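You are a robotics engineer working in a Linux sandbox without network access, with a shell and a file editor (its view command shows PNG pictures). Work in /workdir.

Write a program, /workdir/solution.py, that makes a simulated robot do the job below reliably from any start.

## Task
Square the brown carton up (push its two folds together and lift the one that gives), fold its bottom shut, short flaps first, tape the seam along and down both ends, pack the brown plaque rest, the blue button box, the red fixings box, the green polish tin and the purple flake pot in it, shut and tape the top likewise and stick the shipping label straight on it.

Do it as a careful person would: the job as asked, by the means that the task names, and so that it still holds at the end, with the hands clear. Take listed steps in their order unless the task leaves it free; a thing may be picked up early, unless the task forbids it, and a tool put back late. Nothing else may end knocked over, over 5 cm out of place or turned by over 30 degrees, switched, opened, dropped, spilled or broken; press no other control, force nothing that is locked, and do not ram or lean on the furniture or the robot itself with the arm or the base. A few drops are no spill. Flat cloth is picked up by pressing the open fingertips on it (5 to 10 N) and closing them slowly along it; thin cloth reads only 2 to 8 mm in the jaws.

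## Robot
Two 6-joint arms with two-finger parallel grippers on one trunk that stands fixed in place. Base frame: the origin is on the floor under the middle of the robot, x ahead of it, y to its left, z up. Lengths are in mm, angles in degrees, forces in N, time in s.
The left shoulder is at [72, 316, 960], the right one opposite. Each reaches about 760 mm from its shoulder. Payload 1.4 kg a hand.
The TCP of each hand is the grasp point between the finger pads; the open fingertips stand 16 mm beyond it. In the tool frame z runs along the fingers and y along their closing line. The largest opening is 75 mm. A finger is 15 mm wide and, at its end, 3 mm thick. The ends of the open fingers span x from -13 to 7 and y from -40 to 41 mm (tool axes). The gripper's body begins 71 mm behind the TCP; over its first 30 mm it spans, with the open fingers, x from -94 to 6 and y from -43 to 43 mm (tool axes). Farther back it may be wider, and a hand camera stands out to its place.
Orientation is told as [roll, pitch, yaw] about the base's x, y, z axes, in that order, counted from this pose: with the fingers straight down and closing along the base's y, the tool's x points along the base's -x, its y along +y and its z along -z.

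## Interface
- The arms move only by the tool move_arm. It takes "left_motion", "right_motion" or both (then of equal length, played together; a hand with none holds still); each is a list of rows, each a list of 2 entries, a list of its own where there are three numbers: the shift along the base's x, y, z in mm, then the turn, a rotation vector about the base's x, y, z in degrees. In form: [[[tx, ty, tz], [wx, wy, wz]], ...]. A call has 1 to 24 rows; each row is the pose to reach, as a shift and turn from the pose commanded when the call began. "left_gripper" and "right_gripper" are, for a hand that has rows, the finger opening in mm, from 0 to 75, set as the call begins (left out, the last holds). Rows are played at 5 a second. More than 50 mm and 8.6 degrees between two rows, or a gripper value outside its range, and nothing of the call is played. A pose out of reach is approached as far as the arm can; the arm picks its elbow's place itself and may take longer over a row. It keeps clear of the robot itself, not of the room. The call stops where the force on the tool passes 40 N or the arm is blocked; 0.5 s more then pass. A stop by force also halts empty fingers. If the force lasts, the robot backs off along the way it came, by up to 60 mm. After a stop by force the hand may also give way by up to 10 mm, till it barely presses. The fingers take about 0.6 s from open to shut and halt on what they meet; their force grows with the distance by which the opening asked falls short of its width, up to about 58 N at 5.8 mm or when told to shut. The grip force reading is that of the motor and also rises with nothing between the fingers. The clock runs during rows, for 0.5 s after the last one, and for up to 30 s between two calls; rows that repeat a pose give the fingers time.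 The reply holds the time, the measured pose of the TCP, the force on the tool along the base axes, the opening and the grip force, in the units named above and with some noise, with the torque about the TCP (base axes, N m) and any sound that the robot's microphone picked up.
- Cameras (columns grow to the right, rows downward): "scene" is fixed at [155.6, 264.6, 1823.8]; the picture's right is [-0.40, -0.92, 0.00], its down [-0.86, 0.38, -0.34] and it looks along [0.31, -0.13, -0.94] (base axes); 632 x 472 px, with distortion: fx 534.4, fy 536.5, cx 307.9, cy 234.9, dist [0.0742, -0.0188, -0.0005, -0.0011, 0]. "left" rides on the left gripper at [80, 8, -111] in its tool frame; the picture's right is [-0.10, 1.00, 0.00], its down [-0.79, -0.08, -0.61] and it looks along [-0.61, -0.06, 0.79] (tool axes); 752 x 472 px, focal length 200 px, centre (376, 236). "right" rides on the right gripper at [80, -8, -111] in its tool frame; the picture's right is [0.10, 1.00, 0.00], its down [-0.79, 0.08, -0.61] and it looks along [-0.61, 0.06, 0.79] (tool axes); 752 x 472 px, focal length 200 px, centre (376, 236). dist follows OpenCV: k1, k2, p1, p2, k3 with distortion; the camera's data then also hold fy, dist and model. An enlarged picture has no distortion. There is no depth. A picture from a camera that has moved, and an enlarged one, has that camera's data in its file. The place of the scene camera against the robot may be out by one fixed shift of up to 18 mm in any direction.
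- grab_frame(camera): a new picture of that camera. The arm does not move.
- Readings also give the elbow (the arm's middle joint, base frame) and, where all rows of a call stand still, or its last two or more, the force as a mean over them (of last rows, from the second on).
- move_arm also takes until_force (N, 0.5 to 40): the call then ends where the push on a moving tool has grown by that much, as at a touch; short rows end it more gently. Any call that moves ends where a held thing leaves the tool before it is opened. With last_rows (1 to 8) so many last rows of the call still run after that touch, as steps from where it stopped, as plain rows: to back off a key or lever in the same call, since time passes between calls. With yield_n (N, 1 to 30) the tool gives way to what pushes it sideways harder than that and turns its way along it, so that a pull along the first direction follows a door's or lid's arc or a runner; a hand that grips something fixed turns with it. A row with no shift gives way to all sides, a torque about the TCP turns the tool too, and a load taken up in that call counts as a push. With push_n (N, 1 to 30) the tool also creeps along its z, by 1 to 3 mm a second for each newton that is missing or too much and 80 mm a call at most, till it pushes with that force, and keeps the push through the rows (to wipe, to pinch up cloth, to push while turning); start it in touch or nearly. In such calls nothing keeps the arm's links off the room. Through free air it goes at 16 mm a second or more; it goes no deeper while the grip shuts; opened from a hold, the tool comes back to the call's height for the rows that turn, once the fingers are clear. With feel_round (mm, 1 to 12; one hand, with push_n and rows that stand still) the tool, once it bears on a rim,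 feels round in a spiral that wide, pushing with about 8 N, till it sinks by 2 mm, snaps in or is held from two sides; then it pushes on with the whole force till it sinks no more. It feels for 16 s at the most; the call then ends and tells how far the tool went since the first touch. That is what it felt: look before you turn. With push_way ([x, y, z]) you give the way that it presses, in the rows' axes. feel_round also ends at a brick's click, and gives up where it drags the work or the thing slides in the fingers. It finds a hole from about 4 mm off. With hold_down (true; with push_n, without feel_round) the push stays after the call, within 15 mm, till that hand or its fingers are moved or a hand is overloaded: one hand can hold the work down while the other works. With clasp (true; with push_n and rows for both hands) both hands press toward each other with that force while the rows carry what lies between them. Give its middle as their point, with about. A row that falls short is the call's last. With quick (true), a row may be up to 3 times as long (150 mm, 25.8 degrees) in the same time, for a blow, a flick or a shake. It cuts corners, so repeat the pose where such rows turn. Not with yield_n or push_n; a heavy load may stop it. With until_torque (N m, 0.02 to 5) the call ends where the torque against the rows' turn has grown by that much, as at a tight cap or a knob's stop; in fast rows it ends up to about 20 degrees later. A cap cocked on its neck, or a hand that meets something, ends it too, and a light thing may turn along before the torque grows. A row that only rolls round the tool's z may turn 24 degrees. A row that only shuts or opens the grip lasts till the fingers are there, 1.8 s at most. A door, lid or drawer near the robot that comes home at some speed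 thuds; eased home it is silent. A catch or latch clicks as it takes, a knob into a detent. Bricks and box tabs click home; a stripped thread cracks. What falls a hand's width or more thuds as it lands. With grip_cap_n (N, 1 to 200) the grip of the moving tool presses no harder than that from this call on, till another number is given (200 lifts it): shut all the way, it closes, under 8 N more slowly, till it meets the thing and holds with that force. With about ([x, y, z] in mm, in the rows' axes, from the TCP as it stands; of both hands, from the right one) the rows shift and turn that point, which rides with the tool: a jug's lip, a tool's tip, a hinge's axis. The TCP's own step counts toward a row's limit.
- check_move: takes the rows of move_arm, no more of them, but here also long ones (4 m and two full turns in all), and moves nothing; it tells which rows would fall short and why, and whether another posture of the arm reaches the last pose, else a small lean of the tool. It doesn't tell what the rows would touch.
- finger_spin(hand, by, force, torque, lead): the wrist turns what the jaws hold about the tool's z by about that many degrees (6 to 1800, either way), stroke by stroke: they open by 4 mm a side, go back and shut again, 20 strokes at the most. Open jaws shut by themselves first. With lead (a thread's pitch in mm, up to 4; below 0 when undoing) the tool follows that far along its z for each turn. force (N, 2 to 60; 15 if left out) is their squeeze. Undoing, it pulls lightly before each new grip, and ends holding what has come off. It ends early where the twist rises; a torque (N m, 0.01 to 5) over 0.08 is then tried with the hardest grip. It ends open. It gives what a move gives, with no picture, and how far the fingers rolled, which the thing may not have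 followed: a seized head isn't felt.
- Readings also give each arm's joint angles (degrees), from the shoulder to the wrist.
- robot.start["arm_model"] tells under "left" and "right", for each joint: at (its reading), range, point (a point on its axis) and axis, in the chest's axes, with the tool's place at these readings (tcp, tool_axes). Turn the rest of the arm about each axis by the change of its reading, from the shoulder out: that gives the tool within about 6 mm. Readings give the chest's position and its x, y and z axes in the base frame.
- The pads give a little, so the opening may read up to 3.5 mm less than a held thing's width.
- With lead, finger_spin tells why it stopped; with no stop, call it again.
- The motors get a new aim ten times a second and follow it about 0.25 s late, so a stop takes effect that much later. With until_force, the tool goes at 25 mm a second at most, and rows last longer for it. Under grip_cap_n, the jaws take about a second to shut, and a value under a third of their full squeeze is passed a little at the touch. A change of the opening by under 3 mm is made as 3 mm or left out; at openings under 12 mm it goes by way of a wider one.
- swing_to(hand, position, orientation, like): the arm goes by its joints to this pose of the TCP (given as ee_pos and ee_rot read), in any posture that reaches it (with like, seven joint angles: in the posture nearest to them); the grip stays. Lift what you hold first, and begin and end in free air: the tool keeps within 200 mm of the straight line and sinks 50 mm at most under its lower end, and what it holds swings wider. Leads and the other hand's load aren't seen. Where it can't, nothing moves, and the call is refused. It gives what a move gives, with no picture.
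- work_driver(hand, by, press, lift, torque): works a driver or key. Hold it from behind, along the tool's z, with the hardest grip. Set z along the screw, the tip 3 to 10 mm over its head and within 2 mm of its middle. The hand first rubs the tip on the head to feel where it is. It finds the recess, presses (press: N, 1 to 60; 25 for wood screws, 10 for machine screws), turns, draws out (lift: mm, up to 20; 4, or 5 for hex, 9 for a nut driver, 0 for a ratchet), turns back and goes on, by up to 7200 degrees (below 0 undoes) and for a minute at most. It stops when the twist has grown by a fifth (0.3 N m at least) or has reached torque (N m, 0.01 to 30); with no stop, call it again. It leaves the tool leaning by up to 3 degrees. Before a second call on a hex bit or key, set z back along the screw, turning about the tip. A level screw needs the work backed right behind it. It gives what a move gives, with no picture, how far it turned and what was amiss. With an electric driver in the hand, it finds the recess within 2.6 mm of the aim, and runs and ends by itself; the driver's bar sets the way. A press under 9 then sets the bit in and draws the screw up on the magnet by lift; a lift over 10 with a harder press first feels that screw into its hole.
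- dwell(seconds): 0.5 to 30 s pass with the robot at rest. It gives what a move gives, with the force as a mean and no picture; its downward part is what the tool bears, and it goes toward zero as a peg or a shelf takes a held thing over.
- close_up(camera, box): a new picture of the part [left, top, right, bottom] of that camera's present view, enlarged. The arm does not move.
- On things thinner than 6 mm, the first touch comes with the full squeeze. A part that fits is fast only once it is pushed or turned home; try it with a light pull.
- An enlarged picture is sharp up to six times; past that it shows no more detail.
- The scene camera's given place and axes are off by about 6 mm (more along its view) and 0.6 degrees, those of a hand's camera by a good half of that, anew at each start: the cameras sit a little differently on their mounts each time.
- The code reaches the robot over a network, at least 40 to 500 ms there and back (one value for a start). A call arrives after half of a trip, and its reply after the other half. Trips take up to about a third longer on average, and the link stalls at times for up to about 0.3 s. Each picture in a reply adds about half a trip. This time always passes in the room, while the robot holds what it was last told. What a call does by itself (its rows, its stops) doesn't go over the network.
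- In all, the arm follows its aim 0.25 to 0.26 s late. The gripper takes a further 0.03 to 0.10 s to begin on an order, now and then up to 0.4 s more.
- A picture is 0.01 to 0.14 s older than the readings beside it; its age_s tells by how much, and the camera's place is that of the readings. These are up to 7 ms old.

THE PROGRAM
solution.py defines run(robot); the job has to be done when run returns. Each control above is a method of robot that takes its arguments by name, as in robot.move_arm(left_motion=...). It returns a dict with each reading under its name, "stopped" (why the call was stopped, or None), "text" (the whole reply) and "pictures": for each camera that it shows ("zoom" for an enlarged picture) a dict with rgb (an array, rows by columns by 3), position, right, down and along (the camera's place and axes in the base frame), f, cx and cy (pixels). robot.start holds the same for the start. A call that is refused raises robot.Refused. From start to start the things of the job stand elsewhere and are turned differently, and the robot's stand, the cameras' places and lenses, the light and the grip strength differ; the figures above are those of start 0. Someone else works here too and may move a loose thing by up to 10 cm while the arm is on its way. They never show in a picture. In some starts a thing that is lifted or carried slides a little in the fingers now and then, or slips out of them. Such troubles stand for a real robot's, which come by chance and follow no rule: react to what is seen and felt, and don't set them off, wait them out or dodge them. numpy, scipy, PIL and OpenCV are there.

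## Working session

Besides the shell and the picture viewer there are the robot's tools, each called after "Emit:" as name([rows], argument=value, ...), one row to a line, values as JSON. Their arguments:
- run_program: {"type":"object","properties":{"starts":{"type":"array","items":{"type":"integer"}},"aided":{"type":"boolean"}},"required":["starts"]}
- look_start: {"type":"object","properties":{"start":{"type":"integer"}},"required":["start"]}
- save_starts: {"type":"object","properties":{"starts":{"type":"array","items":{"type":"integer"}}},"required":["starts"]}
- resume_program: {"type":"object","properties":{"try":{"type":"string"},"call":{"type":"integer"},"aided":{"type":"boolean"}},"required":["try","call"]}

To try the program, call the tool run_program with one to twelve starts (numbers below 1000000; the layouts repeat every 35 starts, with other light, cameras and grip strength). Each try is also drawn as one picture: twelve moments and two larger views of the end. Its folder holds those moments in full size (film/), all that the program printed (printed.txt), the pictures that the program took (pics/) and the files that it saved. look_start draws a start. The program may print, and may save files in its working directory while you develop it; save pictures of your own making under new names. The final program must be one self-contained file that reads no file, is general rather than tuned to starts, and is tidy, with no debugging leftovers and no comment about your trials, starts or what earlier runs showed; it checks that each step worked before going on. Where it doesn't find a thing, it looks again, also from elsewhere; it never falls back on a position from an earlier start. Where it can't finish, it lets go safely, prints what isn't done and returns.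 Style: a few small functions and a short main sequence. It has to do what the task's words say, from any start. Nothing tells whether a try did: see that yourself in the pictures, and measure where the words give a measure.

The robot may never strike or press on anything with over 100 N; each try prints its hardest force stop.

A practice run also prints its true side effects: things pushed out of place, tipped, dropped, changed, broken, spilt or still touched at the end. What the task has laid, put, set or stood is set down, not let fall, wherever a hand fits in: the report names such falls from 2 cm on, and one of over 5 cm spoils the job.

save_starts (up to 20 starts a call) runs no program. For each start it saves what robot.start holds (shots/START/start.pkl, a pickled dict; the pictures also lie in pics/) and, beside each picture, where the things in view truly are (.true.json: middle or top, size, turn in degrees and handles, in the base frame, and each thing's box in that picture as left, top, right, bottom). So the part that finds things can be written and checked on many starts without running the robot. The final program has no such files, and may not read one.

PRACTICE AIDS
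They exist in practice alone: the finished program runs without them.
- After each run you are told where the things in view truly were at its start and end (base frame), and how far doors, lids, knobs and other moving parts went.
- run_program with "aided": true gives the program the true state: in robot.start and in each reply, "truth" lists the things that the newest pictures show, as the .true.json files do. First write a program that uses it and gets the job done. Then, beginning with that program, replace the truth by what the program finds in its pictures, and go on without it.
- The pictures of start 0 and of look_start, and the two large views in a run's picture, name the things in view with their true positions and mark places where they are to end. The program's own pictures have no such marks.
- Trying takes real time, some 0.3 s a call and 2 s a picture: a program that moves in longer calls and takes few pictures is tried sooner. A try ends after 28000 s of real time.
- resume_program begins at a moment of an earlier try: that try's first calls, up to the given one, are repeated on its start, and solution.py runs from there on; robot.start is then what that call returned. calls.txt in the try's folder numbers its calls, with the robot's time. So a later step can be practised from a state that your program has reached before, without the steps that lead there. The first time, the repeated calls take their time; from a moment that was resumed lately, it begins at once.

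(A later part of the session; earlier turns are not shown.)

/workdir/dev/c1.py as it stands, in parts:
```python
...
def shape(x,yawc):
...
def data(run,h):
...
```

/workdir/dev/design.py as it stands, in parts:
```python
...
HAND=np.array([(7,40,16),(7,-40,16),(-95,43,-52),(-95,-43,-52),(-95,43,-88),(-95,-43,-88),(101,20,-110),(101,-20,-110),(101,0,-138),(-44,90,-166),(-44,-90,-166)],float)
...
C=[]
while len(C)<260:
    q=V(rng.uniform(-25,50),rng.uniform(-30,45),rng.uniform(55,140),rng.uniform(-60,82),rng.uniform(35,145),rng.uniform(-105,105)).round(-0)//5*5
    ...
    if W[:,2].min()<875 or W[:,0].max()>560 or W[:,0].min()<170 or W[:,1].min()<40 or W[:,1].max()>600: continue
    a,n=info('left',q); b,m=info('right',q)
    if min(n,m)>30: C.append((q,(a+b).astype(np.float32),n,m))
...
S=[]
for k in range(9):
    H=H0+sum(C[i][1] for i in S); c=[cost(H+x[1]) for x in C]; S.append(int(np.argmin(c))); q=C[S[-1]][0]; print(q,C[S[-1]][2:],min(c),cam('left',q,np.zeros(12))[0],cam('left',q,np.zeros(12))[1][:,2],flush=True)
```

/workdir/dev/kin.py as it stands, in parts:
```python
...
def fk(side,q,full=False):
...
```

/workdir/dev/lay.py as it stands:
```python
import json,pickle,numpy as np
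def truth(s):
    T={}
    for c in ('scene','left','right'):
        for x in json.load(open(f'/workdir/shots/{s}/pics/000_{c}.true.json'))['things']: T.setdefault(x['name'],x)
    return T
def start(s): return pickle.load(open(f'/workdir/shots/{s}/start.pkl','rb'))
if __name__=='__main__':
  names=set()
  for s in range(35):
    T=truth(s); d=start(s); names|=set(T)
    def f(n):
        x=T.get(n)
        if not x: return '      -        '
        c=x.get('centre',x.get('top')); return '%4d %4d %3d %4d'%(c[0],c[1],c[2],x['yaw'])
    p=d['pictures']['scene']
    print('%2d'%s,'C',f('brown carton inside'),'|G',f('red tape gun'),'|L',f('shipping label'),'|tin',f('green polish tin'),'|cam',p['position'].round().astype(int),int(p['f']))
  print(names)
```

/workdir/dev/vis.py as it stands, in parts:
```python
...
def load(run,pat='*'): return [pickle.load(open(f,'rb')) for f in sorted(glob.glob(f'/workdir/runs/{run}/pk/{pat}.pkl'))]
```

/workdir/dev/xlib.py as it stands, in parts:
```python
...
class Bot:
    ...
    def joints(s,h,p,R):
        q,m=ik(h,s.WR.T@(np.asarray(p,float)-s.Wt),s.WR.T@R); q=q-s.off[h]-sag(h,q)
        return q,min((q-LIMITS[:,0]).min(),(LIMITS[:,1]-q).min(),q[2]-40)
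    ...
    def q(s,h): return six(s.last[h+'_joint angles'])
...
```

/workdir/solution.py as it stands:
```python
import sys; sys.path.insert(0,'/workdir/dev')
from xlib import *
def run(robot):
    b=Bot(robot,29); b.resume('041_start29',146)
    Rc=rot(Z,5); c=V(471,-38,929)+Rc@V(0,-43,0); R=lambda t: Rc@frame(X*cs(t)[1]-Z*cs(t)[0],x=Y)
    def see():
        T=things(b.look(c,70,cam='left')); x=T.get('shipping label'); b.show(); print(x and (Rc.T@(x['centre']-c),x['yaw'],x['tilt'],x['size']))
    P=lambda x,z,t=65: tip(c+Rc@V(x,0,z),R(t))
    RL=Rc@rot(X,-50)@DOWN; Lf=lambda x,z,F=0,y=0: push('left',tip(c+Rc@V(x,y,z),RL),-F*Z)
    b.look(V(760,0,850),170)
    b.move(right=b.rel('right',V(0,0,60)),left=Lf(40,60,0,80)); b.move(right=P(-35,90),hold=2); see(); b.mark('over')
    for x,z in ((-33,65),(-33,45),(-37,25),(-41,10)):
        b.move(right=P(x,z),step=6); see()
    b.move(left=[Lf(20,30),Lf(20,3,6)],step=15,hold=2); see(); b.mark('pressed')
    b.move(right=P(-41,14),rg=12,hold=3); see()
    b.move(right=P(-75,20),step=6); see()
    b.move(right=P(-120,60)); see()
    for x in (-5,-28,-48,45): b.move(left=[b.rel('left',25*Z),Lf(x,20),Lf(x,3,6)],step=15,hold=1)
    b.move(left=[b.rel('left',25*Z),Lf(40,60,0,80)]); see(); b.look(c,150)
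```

```bash
cd /workdir/dev; sed -i "s/    a,n=info('left',q); b,m/    if cam('left',q,np.zeros(12))[1][2,2]>-.5: continue\n    a,n=info('left',q); b,m/; s/for k in range(9):/for k in range(10):/; s/while len(C)<260/while len(C)<400/" design.py; cat >> design.py <<'E'
Q=sorted([C[i][0] for i in S],key=lambda q:q[5])
for a,b in zip(Q,Q[1:]):
    W=np.concatenate([fk('left',a+(b-a)*t)[0]+HAND@fk('left',a+(b-a)*t)[1].T for t in np.linspace(0,1,12)]); print(a,W.min(0),W.max(0))
print([tuple(int(x) for x in q) for q in Q])
from lay import *
A=np.array([[np.r_[start(s)[h+'_ee_pos'],six(start(s)[h+'_joint angles'])] for h in SIGN] for s in range(35)]); print(A.min(0),A.max(0))
print(np.array([np.r_[start(s)['pictures']['scene']['position'],start(s)['pictures']['scene']['f'],start(s)['pictures']['scene']['rgb'].shape[:2],start(s)['pictures']['left']['f']] for s in range(0,35,2)]))
E
time python design.py 2>/dev/null
```

```text
[ 5. 20. 75. 75. 70. 35.] (np.int64(130), np.int64(145)) 8.786303104811859 [ 325.1  196.9 1125.8] [ 0.7 -0.  -0.7]
[  30.  -15.  135.   10.  120. -100.] (np.int64(129), np.int64(105)) 4.398741583860216 [ 351.2  284.5 1127.5] [ 0.5 -0.4 -0.8]
[  35.   15.  115.   60.  130. -105.] (np.int64(43), np.int64(41)) 2.7185750890138087 [ 416.1  204.1 1056.5] [-0.3  0.3 -0.9]
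[-25.  35.  70.  65.  55.   5.] (np.int64(136), np.int64(131)) 2.039550217413377 [ 366.   405.1 1033.4] [ 0.8 -0.1 -0.5]
[  5.  25. 100.  55.  40.  95.] (np.int64(86), np.int64(107)) 1.6523142295174837 [ 417.5  146.  1093.5] [-0.  -0.2 -1. ]
[  0.  20. 135. -35.  40. 100.] (np.int64(118), np.int64(141)) 1.4249896684546612 [ 348.   178.3 1015.8] [ 0.8 -0.2 -0.5]
[-15. -15. 140.  25.  75. -90.] (np.int64(67), np.int64(39)) 1.2508641780507164 [296.9 472.6 989.5] [ 0.4 -0.7 -0.6]
[ 15.  35.  70.  70. 105.  80.] (np.int64(48), np.int64(52)) 1.1491516629545295 [ 427.8   95.5 1010.2] [ 0.4  0.7 -0.6]
[ 15.  15. 100.  70.  75. -95.] (np.int64(42), np.int64(64)) 1.0796915191239098 [ 416.   312.6 1005.6] [-0.4 -0.7 -0.6]
[ 35. -10.  75.  60. 105. -95.] (np.int64(119), np.int64(110)) 1.0244859309748109 [ 349.2  259.8 1338.5] [ 0.3 -0.7 -0.6]
[  35.   15.  115.   60.  130. -105.] [229.3  64.9 901.2] [ 458.6  316.4 1159.6]
[  30.  -15.  135.   10.  120. -100.] [229.5 116.6 900.7] [ 467.4  341.1 1159.6]
[ 15.  15. 100.  70.  75. -95.] [210.7  73.6 900.7] [ 466.3  341.1 1407.6]
[ 35. -10.  75.  60. 105. -95.] [201.   77.2 875.6] [ 479.6  495.5 1407.6]
[-15. -15. 140.  25.  75. -90.] [201.  284.7 875.6] [ 556.5  551.4 1149.7]
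[-25.  35.  70.  65.  55.   5.] [301.3 146.7 921.5] [ 558.   551.4 1207.2]
[ 5. 20. 75. 75. 70. 35.] [301.3  65.6 906.3] [ 557.2  340.5 1207.2]
[ 15.  35.  70.  70. 105.  80.] [335.5  63.3 897.6] [ 557.2  277.6 1126.4]
[  5.  25. 100.  55.  40.  95.] [325.9  94.8 867.9] [ 516.3  309.8 1126.4]
[(35, 15, 115, 60, 130, -105), (30, -15, 135, 10, 120, -100), (15, 15, 100, 70, 75, -95), (35, -10, 75, 60, 105, -95), (-15, -15, 140, 25, 75, -90), (-25, 35, 70, 65, 55, 5), (5, 20, 75, 75, 70, 35), (15, 35, 70, 70, 105, 80), (5, 25, 100, 55, 40, 95), (0, 20, 135, -35, 40, 100)]
[[ 171.8  300.   968.6  -56.5   -6.7   84.8   72.7   89.7  -55.9]
 [ 266.4 -428.2  967.   -25.7    5.1   54.3   73.3   89.5  -25.2]] [[ 344.   536.7 1030.1   -0.2   14.4  106.1   86.5   90.5   -0.6]
 [ 310.3   53.8  999.7   54.5   38.7  101.9   86.4   90.6   54. ]]
[[ 155.6  264.6 1823.8  534.4  472.   632.   199.7]
 [ 239.2 1330.1 1123.7  631.2  472.   632.   199.7]
 [-762.9 1367.8 2246.6  631.2  472.   632.   199.7]
 [ -14.6 -392.1 1749.8  471.2  472.   632.   199.7]
 [ 282.9  594.1 1707.7  480.6  472.   632.   199.7]
 [ 258.3 -693.3 1455.5  436.4  472.   632.   199.7]
 [ 174.5 -664.  1652.2  428.5  472.   632.   199.7]
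 [  74.7 -679.1 1593.5  438.9  472.   632.   199.7]
 [ 211.8 -628.  1593.4  382.2  472.   632.   199.7]
 [  34.3  522.7 1672.6  465.1  472.   632.   199.7]
 [  54.8  507.3 1701.8  616.   472.   632.   199.7]
 [ -86.   843.8 1118.3  620.9  472.   632.   199.7]
 [-200.1  441.2 2020.2  631.2  472.   632.   199.7]
 [ 159.3  620.2 1671.6  541.5  472.   632.   199.7]
 [ 195.9 -723.7 1535.8  447.5  472.   632.   199.7]
 [  29.3 -369.4 1699.8  454.6  472.   632.   199.7]
 [ 219.2  666.  1697.8  427.9  472.   632.   199.7]
 [ 258.9 -511.9 1667.6  422.4  472.   632.   199.7]]
real	0m43.432s
user	1m13.390s
sys	0m12.223s
```

```bash
mkdir -p /workdir/dev/src; cd /workdir/dev/src; cat > 1_core.py <<'E'
"""Erects, tapes, packs and labels a carton with two light arms.

Units are mm, degrees and N. Places are in the base frame, with heights counted from the table top.
"""
from collections import namedtuple

import cv2
import numpy as np
from scipy.optimize import least_squares
from scipy.sparse import coo_matrix
from scipy.sparse.csgraph import connected_components
from scipy.spatial.transform import Rotation

X, Y, Z = np.eye(3)
ZERO = np.zeros(3)
SIDE = {"left": 1, "right": -1}


class Failed(Exception):
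    """A step did not work."""


class Stopped(Failed):
    """An arm ran into something."""


# ---------------------------------------------------------------- geometry

def vec(*values):
    return np.array(values, float)


def unit(v):
    return v / np.linalg.norm(v, axis=-1, keepdims=True)


def cos(angle):
    return np.cos(np.radians(angle))


def sin(angle):
    return np.sin(np.radians(angle))


def turn(rotation_vector):
    return Rotation.from_rotvec(rotation_vector, degrees=True).as_matrix()


def turn_of(matrix):
    return Rotation.from_matrix(matrix).as_rotvec(degrees=True)


def axes(z, x):
    """The frame with this z axis whose x axis is nearest to x."""
    z = unit(z)
    x = unit(x - z * (x @ z))
    return np.column_stack([x, np.cross(z, x), z])


def wrap(angle, period=360):
    return (angle + period / 2) % period - period / 2


class Place(namedtuple("Place", "x y yaw")):
    """Where a thing stands on the table."""

    @property
    def axes(self):
        return turn(self.yaw * Z)

    def at(self, x=0, y=0, z=0):
        return vec(self.x, self.y, 0) + self.axes @ vec(x, y, z)

    def moved(self, x=0, y=0, yaw=0):
        return Place(*self.at(x, y)[:2], self.yaw + yaw)

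    def near(self, other, distance, angle=180):
        return np.linalg.norm(self.at() - other.at()) <= distance and abs(wrap(self.yaw - other.yaw)) <= angle


# ---------------------------------------------------------------- arm model

DOWN = np.diag([-1.0, 1.0, -1.0])
TIP = vec(0, 0, 16)
TIP_EDGE = vec(7, 0, 16)
WRIST_TO_TCP = vec(44, 0, 166.3)
SHOULDER, UPPER_ARM, FOREARM, WRIST, ELBOW_BEND = 20, 264, 252.25, 74, 13.765
JOINT_LOW, JOINT_HIGH = vec(-146, -86, 25, -86, 5, -116), vec(171, 116, 173, 86, 175, 116)
JOINT_ROOM = vec(2, 2, 19, 3, 4, 3), vec(2, 2, 2, 3, 4, 3)
JOINT_STIFFNESS = vec(110, 110, 110, 17, 17, 14) * np.radians(1000)

# The tool's point `at` is to be at `point` and to push there with `force`.
Aim = namedtuple("Aim", "point axes force at", defaults=(ZERO, TIP))


def chain(hand, q):
    """TCP, tool axes, and a point and the direction of each joint's axis."""
    s = SIDE[hand]
    out = vec(cos(q[0]), -s * sin(q[0]), 0)
    across = vec(-out[1], out[0], 0)
    pitch = q[1] + q[2] + q[3]
    links = [vec(60, 300 * s, 960), SHOULDER * out]
    for length, angle in ((UPPER_ARM, q[1]), (FOREARM, q[1] + q[2] - ELBOW_BEND), (WRIST, pitch), (0, 0)):
        links.append(length * (out * sin(angle) + Z * cos(angle)))
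    points = np.cumsum(links, axis=0)
    normal, ahead = out * cos(pitch) - Z * sin(pitch), out * sin(pitch) + Z * cos(pitch)
    z = ahead * sin(q[4]) - s * across * cos(q[4])
    y = across * sin(q[4]) + s * ahead * cos(q[4])
    c, r = cos(q[5]), -s * sin(q[5])
    tool = np.column_stack([c * normal + r * y, c * y - r * normal, z])
    return points[-1] + tool @ WRIST_TO_TCP, tool, points, np.array([-s * Z, across, across, across, -s * normal, -s * z])


def forward(hand, q):
    return chain(hand, q)[:2]


def inverse(hand, tcp, tool):
    s = SIDE[hand]
    wrist = tcp - tool @ WRIST_TO_TCP - vec(60, 300 * s, 960)
    azimuth = np.degrees(np.arctan2(wrist[1], wrist[0]))
    pitch, lean, roll = Rotation.from_matrix(turn(-azimuth * Z) @ tool).as_euler("YXZ", degrees=True)
    pitch = wrap(pitch - 150) + 150
    out, up = np.hypot(*wrist[:2]) - SHOULDER - WRIST * sin(pitch), wrist[2] - WRIST * cos(pitch)
    elbow = (out ** 2 + up ** 2 - UPPER_ARM ** 2 - FOREARM ** 2) / (2 * UPPER_ARM * FOREARM)
    elbow = np.degrees(np.arccos(np.clip(elbow, -1, 1)))
    lift = np.degrees(np.arctan2(out, up) - np.arctan2(FOREARM * sin(elbow), UPPER_ARM + FOREARM * cos(elbow)))
    elbow += ELBOW_BEND
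    return vec(-s * azimuth, lift, elbow, pitch - lift - elbow, 90 - s * lean, -s * roll)


def torques(hand, q, force, at):
    tcp, tool, points, directions = chain(hand, q)
    return (np.cross(tcp + tool @ at - points, force) * directions).sum(1)


def sag(hand, q):
    """Play and bending of the joints under the hand's weight."""
    lever = torques(hand, q, -Z, vec(-44, 0, -130))
    return vec(0, 0, 0, .2, .3, 0) * np.tanh(lever / 15) + vec(0, .3, .2, 0, 0, 0) * lever / 300


# ---------------------------------------------------------------- cameras

class View:
    """A picture with its camera's data."""

    def __init__(self, camera, picture):
        self.camera, self.rgb = camera, np.asarray(picture["rgb"], np.uint8)
        self.focal = vec(picture["f"], picture.get("fy", picture["f"]))
        self.centre = vec(picture["cx"], picture["cy"]) - .5
        self.lens = vec(*picture.get("dist", [0] * 5))
        self.size = vec(*self.rgb.shape[1::-1])
        self.eye = vec(*picture["position"])
        self.axes = Rotation.from_matrix(np.column_stack([picture[k] for k in ("right", "down", "along")])).as_matrix()

    def pixels(self, points):
        d = (points - self.eye) @ self.axes
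        depth = np.maximum(d[..., 2], 1e-3)
        x, y = d[..., 0] / depth, d[..., 1] / depth
        if self.lens.any():
            k1, k2, p1, p2, k3 = self.lens
            r = np.minimum(x * x + y * y, 1.5)
            gain = 1 + r * (k1 + r * (k2 + r * k3))
            x, y = x * gain + 2 * p1 * x * y + p2 * (r + 2 * x * x), y * gain + 2 * p2 * x * y + p1 * (r + 2 * y * y)
        return np.clip(np.stack([x, y], -1) * self.focal + self.centre, -1e4, 1e4).astype(np.float32)

    def shows(self, pixels):
        return ((pixels >= 1) & (pixels <= self.size - 2)).all(-1)


def sample(image, pixels):
    return cv2.remap(image, pixels, None, cv2.INTER_LINEAR, borderMode=cv2.BORDER_REPLICATE)


# ---------------------------------------------------------------- the robot, with its errors taken out

class Rig:
    def __init__(self, robot):
        self.robot, self.reply, self.heard = robot, robot.start, ""
        self.table = 740 * Z
        self.errors = {"left": np.zeros(12), "right": np.zeros(12), "scene": np.zeros(6)}
        self.load = {hand: (0, ZERO) for hand in SIDE}
        self.wide = {camera: View(camera, picture) for camera, picture in robot.start["pictures"].items()}
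        self.mount = {}
        for hand in SIDE:
            tcp, tool = self.read_pose(hand)
            self.mount[hand] = tool.T @ (self.wide[hand].eye - tcp), tool.T @ self.wide[hand].axes
        self.take_over()

    def call(self, control, **arguments):
        try:
            reply = getattr(self.robot, control)(**arguments)
        except self.robot.Refused as refusal:
            raise Stopped(f"{control} was refused: {refusal}")
        if "left_ee_pos" in reply:
            self.reply = reply
        self.heard += " ".join(line for line in reply.get("text", "").split("\n") if "heard" in line)
        return reply

    def read_pose(self, hand):
        tool = Rotation.from_euler("xyz", self.reply[hand + "_ee_rot"], degrees=True).as_matrix() @ DOWN
        return vec(*self.reply[hand + "_ee_pos"]), tool

    def read_joints(self, hand):
        return np.delete(self.reply[hand + "_joint angles"], 2)

    def width(self, hand):
        return self.reply[hand + "_width"]

    def true_pose(self, hand, q):
        tcp, tool = forward(hand, q + self.errors[hand][:6] + sag(hand, q))
        return tcp - self.table, tool

    def where(self, hand, at=TIP):
        tcp, tool = self.true_pose(hand, self.read_joints(hand))
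        return tcp + tool @ at

    def posture(self, hand, q):
        tcp, tool = self.true_pose(hand, q)
        return Aim(tcp + tool @ TIP, tool)

    def take_over(self):
        """Goes on from where the arms are."""
        self.joints = {hand: self.read_joints(hand) for hand in SIDE}
        self.sent = {hand: self.read_pose(hand) for hand in SIDE}
        self.aim = {hand: self.posture(hand, self.joints[hand]) for hand in SIDE}
        self.adrift = True

    def solve(self, hand, aim):
        """The joint command for an aim. Out of reach, the tool leans and the point is kept."""
        point, offset = aim.point + self.table, self.errors[hand][:6]
        low, high = JOINT_LOW + JOINT_ROOM[0] + offset, JOINT_HIGH - JOINT_ROOM[1] + offset

        def miss(q):
            tcp, tool = forward(hand, q)
            return np.r_[tcp + tool @ aim.at - point, .3 * turn_of(tool @ aim.axes.T)]

        q = inverse(hand, point - aim.axes @ aim.at, aim.axes)
        if (q < low).any() or (q > high).any():
            q = least_squares(miss, np.clip(q, low + 1, high - 1), bounds=(low, high), ftol=1e-4).x
        weight, middle = self.load[hand]
        give = (torques(hand, q, aim.force, aim.at) + torques(hand, q, weight * Z, middle)) / JOINT_STIFFNESS
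        return np.clip(q - offset - sag(hand, q) + give, JOINT_LOW, JOINT_HIGH)

    def play(self, paths, grip=None, rest=0):
        """Runs through lists of joint commands, of one length for both hands."""
        rows = {hand: [] for hand in paths}
        for goals in zip(*paths.values()):
            count = 1
            while True:
                leg = {hand: [forward(hand, q) for q in np.linspace(self.joints[hand], goal, count + 1)]
                       for hand, goal in zip(paths, goals)}
                longest = max(stride(a, b, 44, 8) for poses in leg.values() for a, b in zip(poses, poses[1:]))
                if longest <= 1:
                    break
                count = int(np.ceil(count * longest))
            for hand, goal in zip(paths, goals):
                rows[hand] += leg[hand][1:]
                self.joints[hand] = goal
        rows = {hand: poses + poses[-1:] * rest for hand, poses in rows.items()}
        for first in range(0, max(map(len, rows.values())), 24):
            arguments = {}
            for hand in rows:
                (tcp, tool), part = self.sent[hand], rows[hand][first:first + 24]
                arguments[hand + "_motion"] = [[(p - tcp).tolist(), turn_of(r @ tool.T).tolist()] for p, r in part]
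                if grip is not None and first == 0:
                    arguments[hand + "_gripper"] = float(grip)
                self.sent[hand] = part[-1]
            self.check(self.call("move_arm", **arguments))

    def check(self, reply):
        self.adrift |= "out of reach" in reply["text"]
        if reply["stopped"]:
            self.take_over()
            raise Stopped(reply["stopped"])

    def move(self, step=40, grip=None, rest=0, **ways):
        """Moves along straight lines through each hand's aims, by at most `step` a row."""
        paths = {hand: [] for hand in ways}
        for i in range(max(map(len, ways.values()))):
            legs = {}
            for hand, way in ways.items():
                old, new = self.aim[hand], way[min(i, len(way) - 1)]
                legs[hand] = old._replace(point=old.point + old.axes @ (new.at - old.at)), new
                self.aim[hand] = new
            count = max(1, int(np.ceil(max(stride(*leg, step, 7) for leg in legs.values()))))
            for hand, leg in legs.items():
                paths[hand] += [self.solve(hand, between(*leg, (k + 1) / count)) for k in range(count)]
        self.play(paths, grip, rest)

    def both(self, aim, stages, **options):
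        """Moves both hands through aim(hand, *stage)."""
        self.move(**{hand: [aim(hand, *stage) for stage in stages] for hand in SIDE}, **options)

    def swing(self, grip=None, rest=0, **aims):
        """Goes through free air by the joints."""
        self.aim.update(aims)
        self.play({hand: [self.solve(hand, aim)] for hand, aim in aims.items()}, grip, rest)

    def shifted(self, hand, *shifts):
        return [self.aim[hand]._replace(point=self.aim[hand].point + shift, force=ZERO) for shift in shifts]

    def settle(self):
        """After a stop, makes the commanded poses known again by absolute moves on the spot."""
        if self.adrift:
            self.adrift = False
            for hand, q in self.joints.items():
                tcp, tool = self.sent[hand] = forward(hand, q)
                angles = Rotation.from_matrix(tool @ DOWN).as_euler("xyz", degrees=True)
                self.check(self.call("swing_to", hand=hand, position=tcp.tolist(), orientation=angles.tolist(),
                                     like=np.insert(q, 2, 0).tolist()))

    def camera_pose(self, camera, q, errors):
        if camera == "scene":
            return self.wide[camera].eye + errors[:3] - self.table, turn(errors[3:]) @ self.wide[camera].axes
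        tcp, tool = forward(camera, q + errors[:6] + sag(camera, q))
        eye, frame = self.mount[camera]
        return tcp + tool @ (eye + errors[6:9]) - self.table, tool @ turn(errors[9:]) @ frame

    def look(self, camera, points=None):
        """A new picture, enlarged to the part that holds these points."""
        q = self.read_joints(camera) if camera in SIDE else None
        eye, frame = self.camera_pose(camera, q, self.errors[camera])
        if points is None:
            view = View(camera, self.call("grab_frame", camera=camera)["pictures"][camera])
        else:
            wide, d = self.wide[camera], (points - eye) @ frame
            pixels = np.clip(d[:, :2] / np.maximum(d[:, 2:], 1) * wide.focal + wide.centre, 0, wide.size)
            half = wide.size * np.clip((np.ptp(pixels, axis=0) / wide.size).max(), 1 / 6, .98) / 2
            middle = np.clip((pixels.min(0) + pixels.max(0)) / 2, half, wide.size - half)
            box = np.r_[middle - half, middle + half].astype(int).tolist()
            view = View(camera, self.call("close_up", camera=camera, box=box)["pictures"]["zoom"])
        view.eye, view.axes, view.joints = eye, frame, q
        return view


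def stride(a, b, distance, angle):
    return max(np.linalg.norm(b[0] - a[0]) / distance, np.linalg.norm(turn_of(b[1] @ a[1].T)) / angle)


def between(a, b, share):
    return Aim(a.point + share * (b.point - a.point), turn(share * turn_of(b.axes @ a.axes.T)) @ a.axes,
               a.force + share * (b.force - a.force), b.at)


E
cat > 2_calib.py <<'E'
# ---------------------------------------------------------------- self-calibration

SURVEY = [(-25, 35, 70, 65, 55, 5), (-15, -15, 135, 25, 75, -90), (15, 15, 100, 60, 75, -95),
          (35, 15, 110, 55, 130, -105), (30, -15, 135, 10, 120, -100), (35, -10, 75, 60, 105, -95),
          (5, 20, 75, 75, 70, 35), (15, 35, 70, 70, 105, 80), (5, 25, 100, 55, 40, 95), (0, 15, 130, -25, 40, 100)]
ARM_ERRORS = [2, .3, .3, 3, 3, 3] + [3] * 3 + [.3] * 3
SCENE_ERRORS = [15] * 3 + [1] * 3
FEATURE_PLANES = [(vec(800, 650, 17), -X, 1300, 620), (vec(870, 400, 310), -unit(vec(.53, 0, 1)), 900, 420)]


def features(view, corner, down, width, height):
    """SIFT features of the view as redrawn on a plane: place on it, descriptor, and ray in the camera."""
    pixels = view.pixels(corner - np.arange(width)[None, :, None] * Y + np.arange(height)[:, None, None] * down)
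    grey = sample(cv2.cvtColor(view.rgb, cv2.COLOR_RGB2GRAY), pixels)
    a, b = np.gradient(pixels[::4, ::4], 4, axis=(0, 1))
    sharp = abs(a[..., 0] * b[..., 1] - a[..., 1] * b[..., 0]) > .2 * np.sqrt((a * a + b * b).sum(-1))
    mask = cv2.erode(np.uint8(sharp & view.shows(pixels[::4, ::4])), np.ones((5, 5)))
    sift = cv2.SIFT_create(contrastThreshold=.015, edgeThreshold=8)
    found = sift.detect(grey, cv2.resize(mask, (width, height)))
    keys = {(round(k.pt[0]), round(k.pt[1])): k for k in found if 2.5 < k.size < 16}.values()
    if len(keys) < 3:
        return None
    for key in keys:
        key.angle = 0
    keys, descriptors = sift.compute(grey, list(keys))
    spots = np.array([key.pt for key in keys]) - .25
    return spots, descriptors, unit((corner - spots[:, :1] * Y + spots[:, 1:] * down - view.eye) @ view.axes)


def distances(a, b):
    return np.sqrt(np.maximum((a * a).sum(1)[:, None] + (b * b).sum(1) - 2 * a @ b.T, 0))


def matches(a, b):
    """Pairs of features that look alike and whose neighbours moved alike."""
    unlike = np.where(distances(a[0], b[0]) < 110, distances(a[1], b[1]), 1e4)
    partner, ranked = unlike.argmin(1), np.sort(unlike, axis=1)
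    mutual = unlike.argmin(0)[partner] == np.arange(len(partner))
    own = np.flatnonzero(mutual & (ranked[:, 0] < np.minimum(.6 * ranked[:, 1], 200)))
    shift, apart = a[0][own] - b[0][partner[own]], distances(a[0][own], a[0][own])
    own = own[((distances(shift, shift) < 1.5 + .08 * apart) & (apart < 90)).sum(1) >= 3]
    return np.column_stack([own, partner[own]])


def sightings(views):
    """For features seen three times or more: index of the view, index of the feature, ray."""
    seen_in, rays, pairs = [], [], [np.zeros((0, 2), int)]
    for plane in FEATURE_PLANES:
        earlier = []
        for i, view in enumerate(views):
            found = features(view, *plane)
            if found:
                pairs += [matches(found, other) + (len(rays), first) for first, other in earlier]
                earlier.append((len(rays), found))
                rays += list(found[2])
                seen_in += [i] * len(found[2])
    pairs = np.concatenate(pairs)
    if len(pairs) < 100:
        raise Failed("the cameras show too little to calibrate the arms")
    feature = connected_components(coo_matrix((np.ones(len(pairs)), pairs.T), (len(rays),) * 2), directed=False)[1]
    keep = np.bincount(feature)[feature] >= 3
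    return np.array(seen_in)[keep], np.unique(feature[keep], return_inverse=True)[1], np.array(rays)[keep]


def sums(index, values):
    total = np.zeros((index.max() + 1,) + values.shape[1:])
    np.add.at(total, index, values)
    return total


def across(directions):
    return np.eye(3) - directions[:, :, None] * directions[:, None, :]


def triangulate(feature, eyes, rays, weight, tolerance):
    """Points nearest to their rays, with a robust weight for each ray."""
    for _ in range(3):
        pull = across(rays) * weight[:, None, None]
        points = np.linalg.solve(sums(feature, pull) + 1e-9 * np.eye(3), sums(feature, pull @ eyes[..., None]))[..., 0]
        reach = np.maximum(np.linalg.norm(points[feature] - eyes, axis=1), 100)
        miss = 1000 * np.linalg.norm(unit(points[feature] - eyes) - rays, axis=1)
        weight = (1000 / reach / (1 + (miss / tolerance) ** 2)) ** 2
    return points, weight, reach, miss


def adjust(rig, views):
    """Bundle adjustment of joint offsets and camera mounts. Gives the well-seen feature points."""
    seen_in, feature, rays = sightings(views)
    spread = vec(*ARM_ERRORS * 2, *SCENE_ERRORS, *[.1] * 6 * len(views))
    columns = {"left": np.arange(12), "right": np.arange(12, 24), "scene": np.arange(24, 30)}
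    state, weight = np.zeros(len(spread)), np.ones(len(rays))
    for tolerance in (40, 20, 10, 10, 5, 5, 3, 3, 3, 2, 2, 2):
        poses, slopes = [], np.zeros((len(views), 6, len(state)))
        for i, view in enumerate(views):
            shared, own = columns[view.camera], np.arange(6) + 30 + 6 * i
            errors = state[shared]
            errors[:6] += state[own] * (view.camera in SIDE)
            poses.append(rig.camera_pose(view.camera, view.joints, errors))
            for column, nudge in zip(shared, np.eye(len(shared)) / 100):
                eye, frame = rig.camera_pose(view.camera, view.joints, errors + nudge)
                slopes[i, :, column] = 100 * np.r_[eye - poses[i][0], np.radians(turn_of(frame @ poses[i][1].T))]
            slopes[i][:, own] = slopes[i][:, shared[:6]] * (view.camera in SIDE)
        eyes, frames = (np.array(part)[seen_in] for part in zip(*poses))
        directions = (frames @ rays[..., None])[..., 0]
        points, weight, reach, miss = triangulate(feature, eyes, directions, weight, tolerance)
        towards = unit(points[feature] - eyes)
        by_point, root = across(towards), np.sqrt(weight)[:, None, None]
        by_pose = np.concatenate([-by_point, np.cross(np.eye(3), directions[:, None]) * reach[:, None, None]], 2)
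        system = root * np.concatenate([by_pose @ slopes[seen_in], ((towards - directions) * reach[:, None])[..., None]], 2)
        stiffness = sums(feature, by_point * root ** 2) + 1e-9 * np.eye(3)
        system -= root * by_point @ np.linalg.solve(stiffness, sums(feature, root * by_point @ system))[feature]
        system = system.reshape(-1, len(state) + 1)
        normal = system.T @ system
        state -= np.linalg.solve(normal[:-1, :-1] + np.diag(spread ** -2), normal[:-1, -1] + state / spread ** 2)
    if np.median(miss) > 5:
        raise Failed("the pictures do not agree with the arms' readings")
    rig.errors = {camera: state[index] for camera, index in columns.items()}
    return points[np.linalg.inv(stiffness)[:, 2, 2] < 1]


def survey(rig):
    """Pictures of the table from many postures of both arms."""
    views = []
    for q in SURVEY:
        rig.swing(grip=0, rest=2, **{hand: rig.posture(hand, vec(*q)) for hand in SIDE})
        rig.settle()
        views += [rig.look(hand) for hand in SIDE]
    stand_back(rig)
    views += [rig.look(camera) for camera in ("left", "right", "scene")]
    return views + [rig.look("scene", np.array([(x, y + side, 0) for x in (300, 750) for side in (-200, 200)]))
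                    for y in (-380, 0, 380)]


def watching(hand):
    return Aim(vec(300, 290 * SIDE[hand], 270), turn(-45 * SIDE[hand] * Z) @ turn(-15 * Y) @ DOWN)


def stand_back(rig, *hands):
    rig.swing(rest=1, **{hand: watching(hand) for hand in hands or SIDE})
    if not hands:
        rig.settle()


E
cd ..; cat > mk.py <<'E'
"""mk.py [harness file]: build solution.py (plus dev/lib.py for offline use)"""
import glob,sys
src=''.join(open(f).read() for f in sorted(glob.glob('/workdir/dev/src/*.py'))).rstrip()+'\n'
open('/workdir/dev/lib.py','w').write(src)
if len(sys.argv)>1: src+='\n\n'+open('/workdir/dev/harness.py').read()+'\n'+(sys.stdin.read() if sys.argv[1]=='-' else '')
open('/workdir/solution.py','w').write(src)
E
cat > harness.py <<'E'
import sys,os,pickle,time
np.set_printoptions(precision=1,suppress=True,linewidth=170)
sys.stdout=open('log.txt','w',buffering=1)
H=dict(n=0,truth={},fresh={},t0=time.time())
_call=Rig.call; _look=Rig.look
def call(s,c,**k):
    H['n']+=1; r=_call(s,c,**k)
    notes=[l[:150] for l in r.get('text','').split('\n') if not l.startswith(('left_','right_','time','chest')) and 'joints allow' not in l and 'stops so far' not in l] if c not in('grab_frame','close_up') else []
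    if notes: print('  NOTE',H['n'],notes)
    if r.get('truth') and c in('grab_frame','close_up'): H['fresh']={x['name'].replace('brown carton ','').replace('brown carton','carton'):x for x in r['truth']}; H['truth'].update(H['fresh'])
    return r
def look(s,cam,points=None):
    v=_look(s,cam,points); v.n=H['n']; v.truth=H['fresh']; os.makedirs('pk',exist_ok=True)
    d=dict(v.__dict__); d['rgb']=cv2.imencode('.png',d['rgb'])[1]; pickle.dump(d,open('pk/%03d_%s.pkl'%(H['n'],cam),'wb')); return v
Rig.call=call; Rig.look=look
E
python mk.py - <<'E'
def run(robot):
    rig=Rig(robot); views=survey(rig); print(rig.reply['time'],time.time()-H['t0']); t=time.process_time()
    pickle.dump(robot.start,open('start.pkl','wb'))
    P=adjust(rig,views); print(time.process_time()-t,len(P),rig.errors); print(np.histogram(P[:,2],np.arange(-20,32,2))[0])
E
python - <<'E'
import kin,lib,numpy as np
q=np.array([20,30,80,-20,40,70.])
for h in ('left','right'):
    a=kin.fk(h,q,True); b=lib.chain(h,q); print([abs(x-y).max() for x,y in zip(a,b)],lib.inverse(h,*b[:2]),kin.sag(h,q)-lib.sag(h,q))
    w=lib.watching(h); print(lib.inverse(h,w.point+[0,0,740]-w.axes@w.at,w.axes))
E
du -sh /workdir/runs; df -h /workdir | tail -1
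```

```text
[np.float64(0.0), np.float64(1.1102230246251565e-16), np.float64(0.0), np.float64(1.1102230246251565e-16)] [ 20.  30.  80. -20.  40.  70.] [0. 0. 0. 0. 0. 0.]
[  1.6  -9.7 102.1  76.6  79.8 -42.4]
[np.float64(0.0), np.float64(1.1102230246251565e-16), np.float64(0.0), np.float64(1.1102230246251565e-16)] [ 20.  30.  80. -20.  40.  70.] [0. 0. 0. 0. 0. 0.]
[  1.6  -9.7 102.1  76.6  79.8 -42.4]
873M	/workdir/runs
/dev/vda        252G  2.5G   79G   3% /
```

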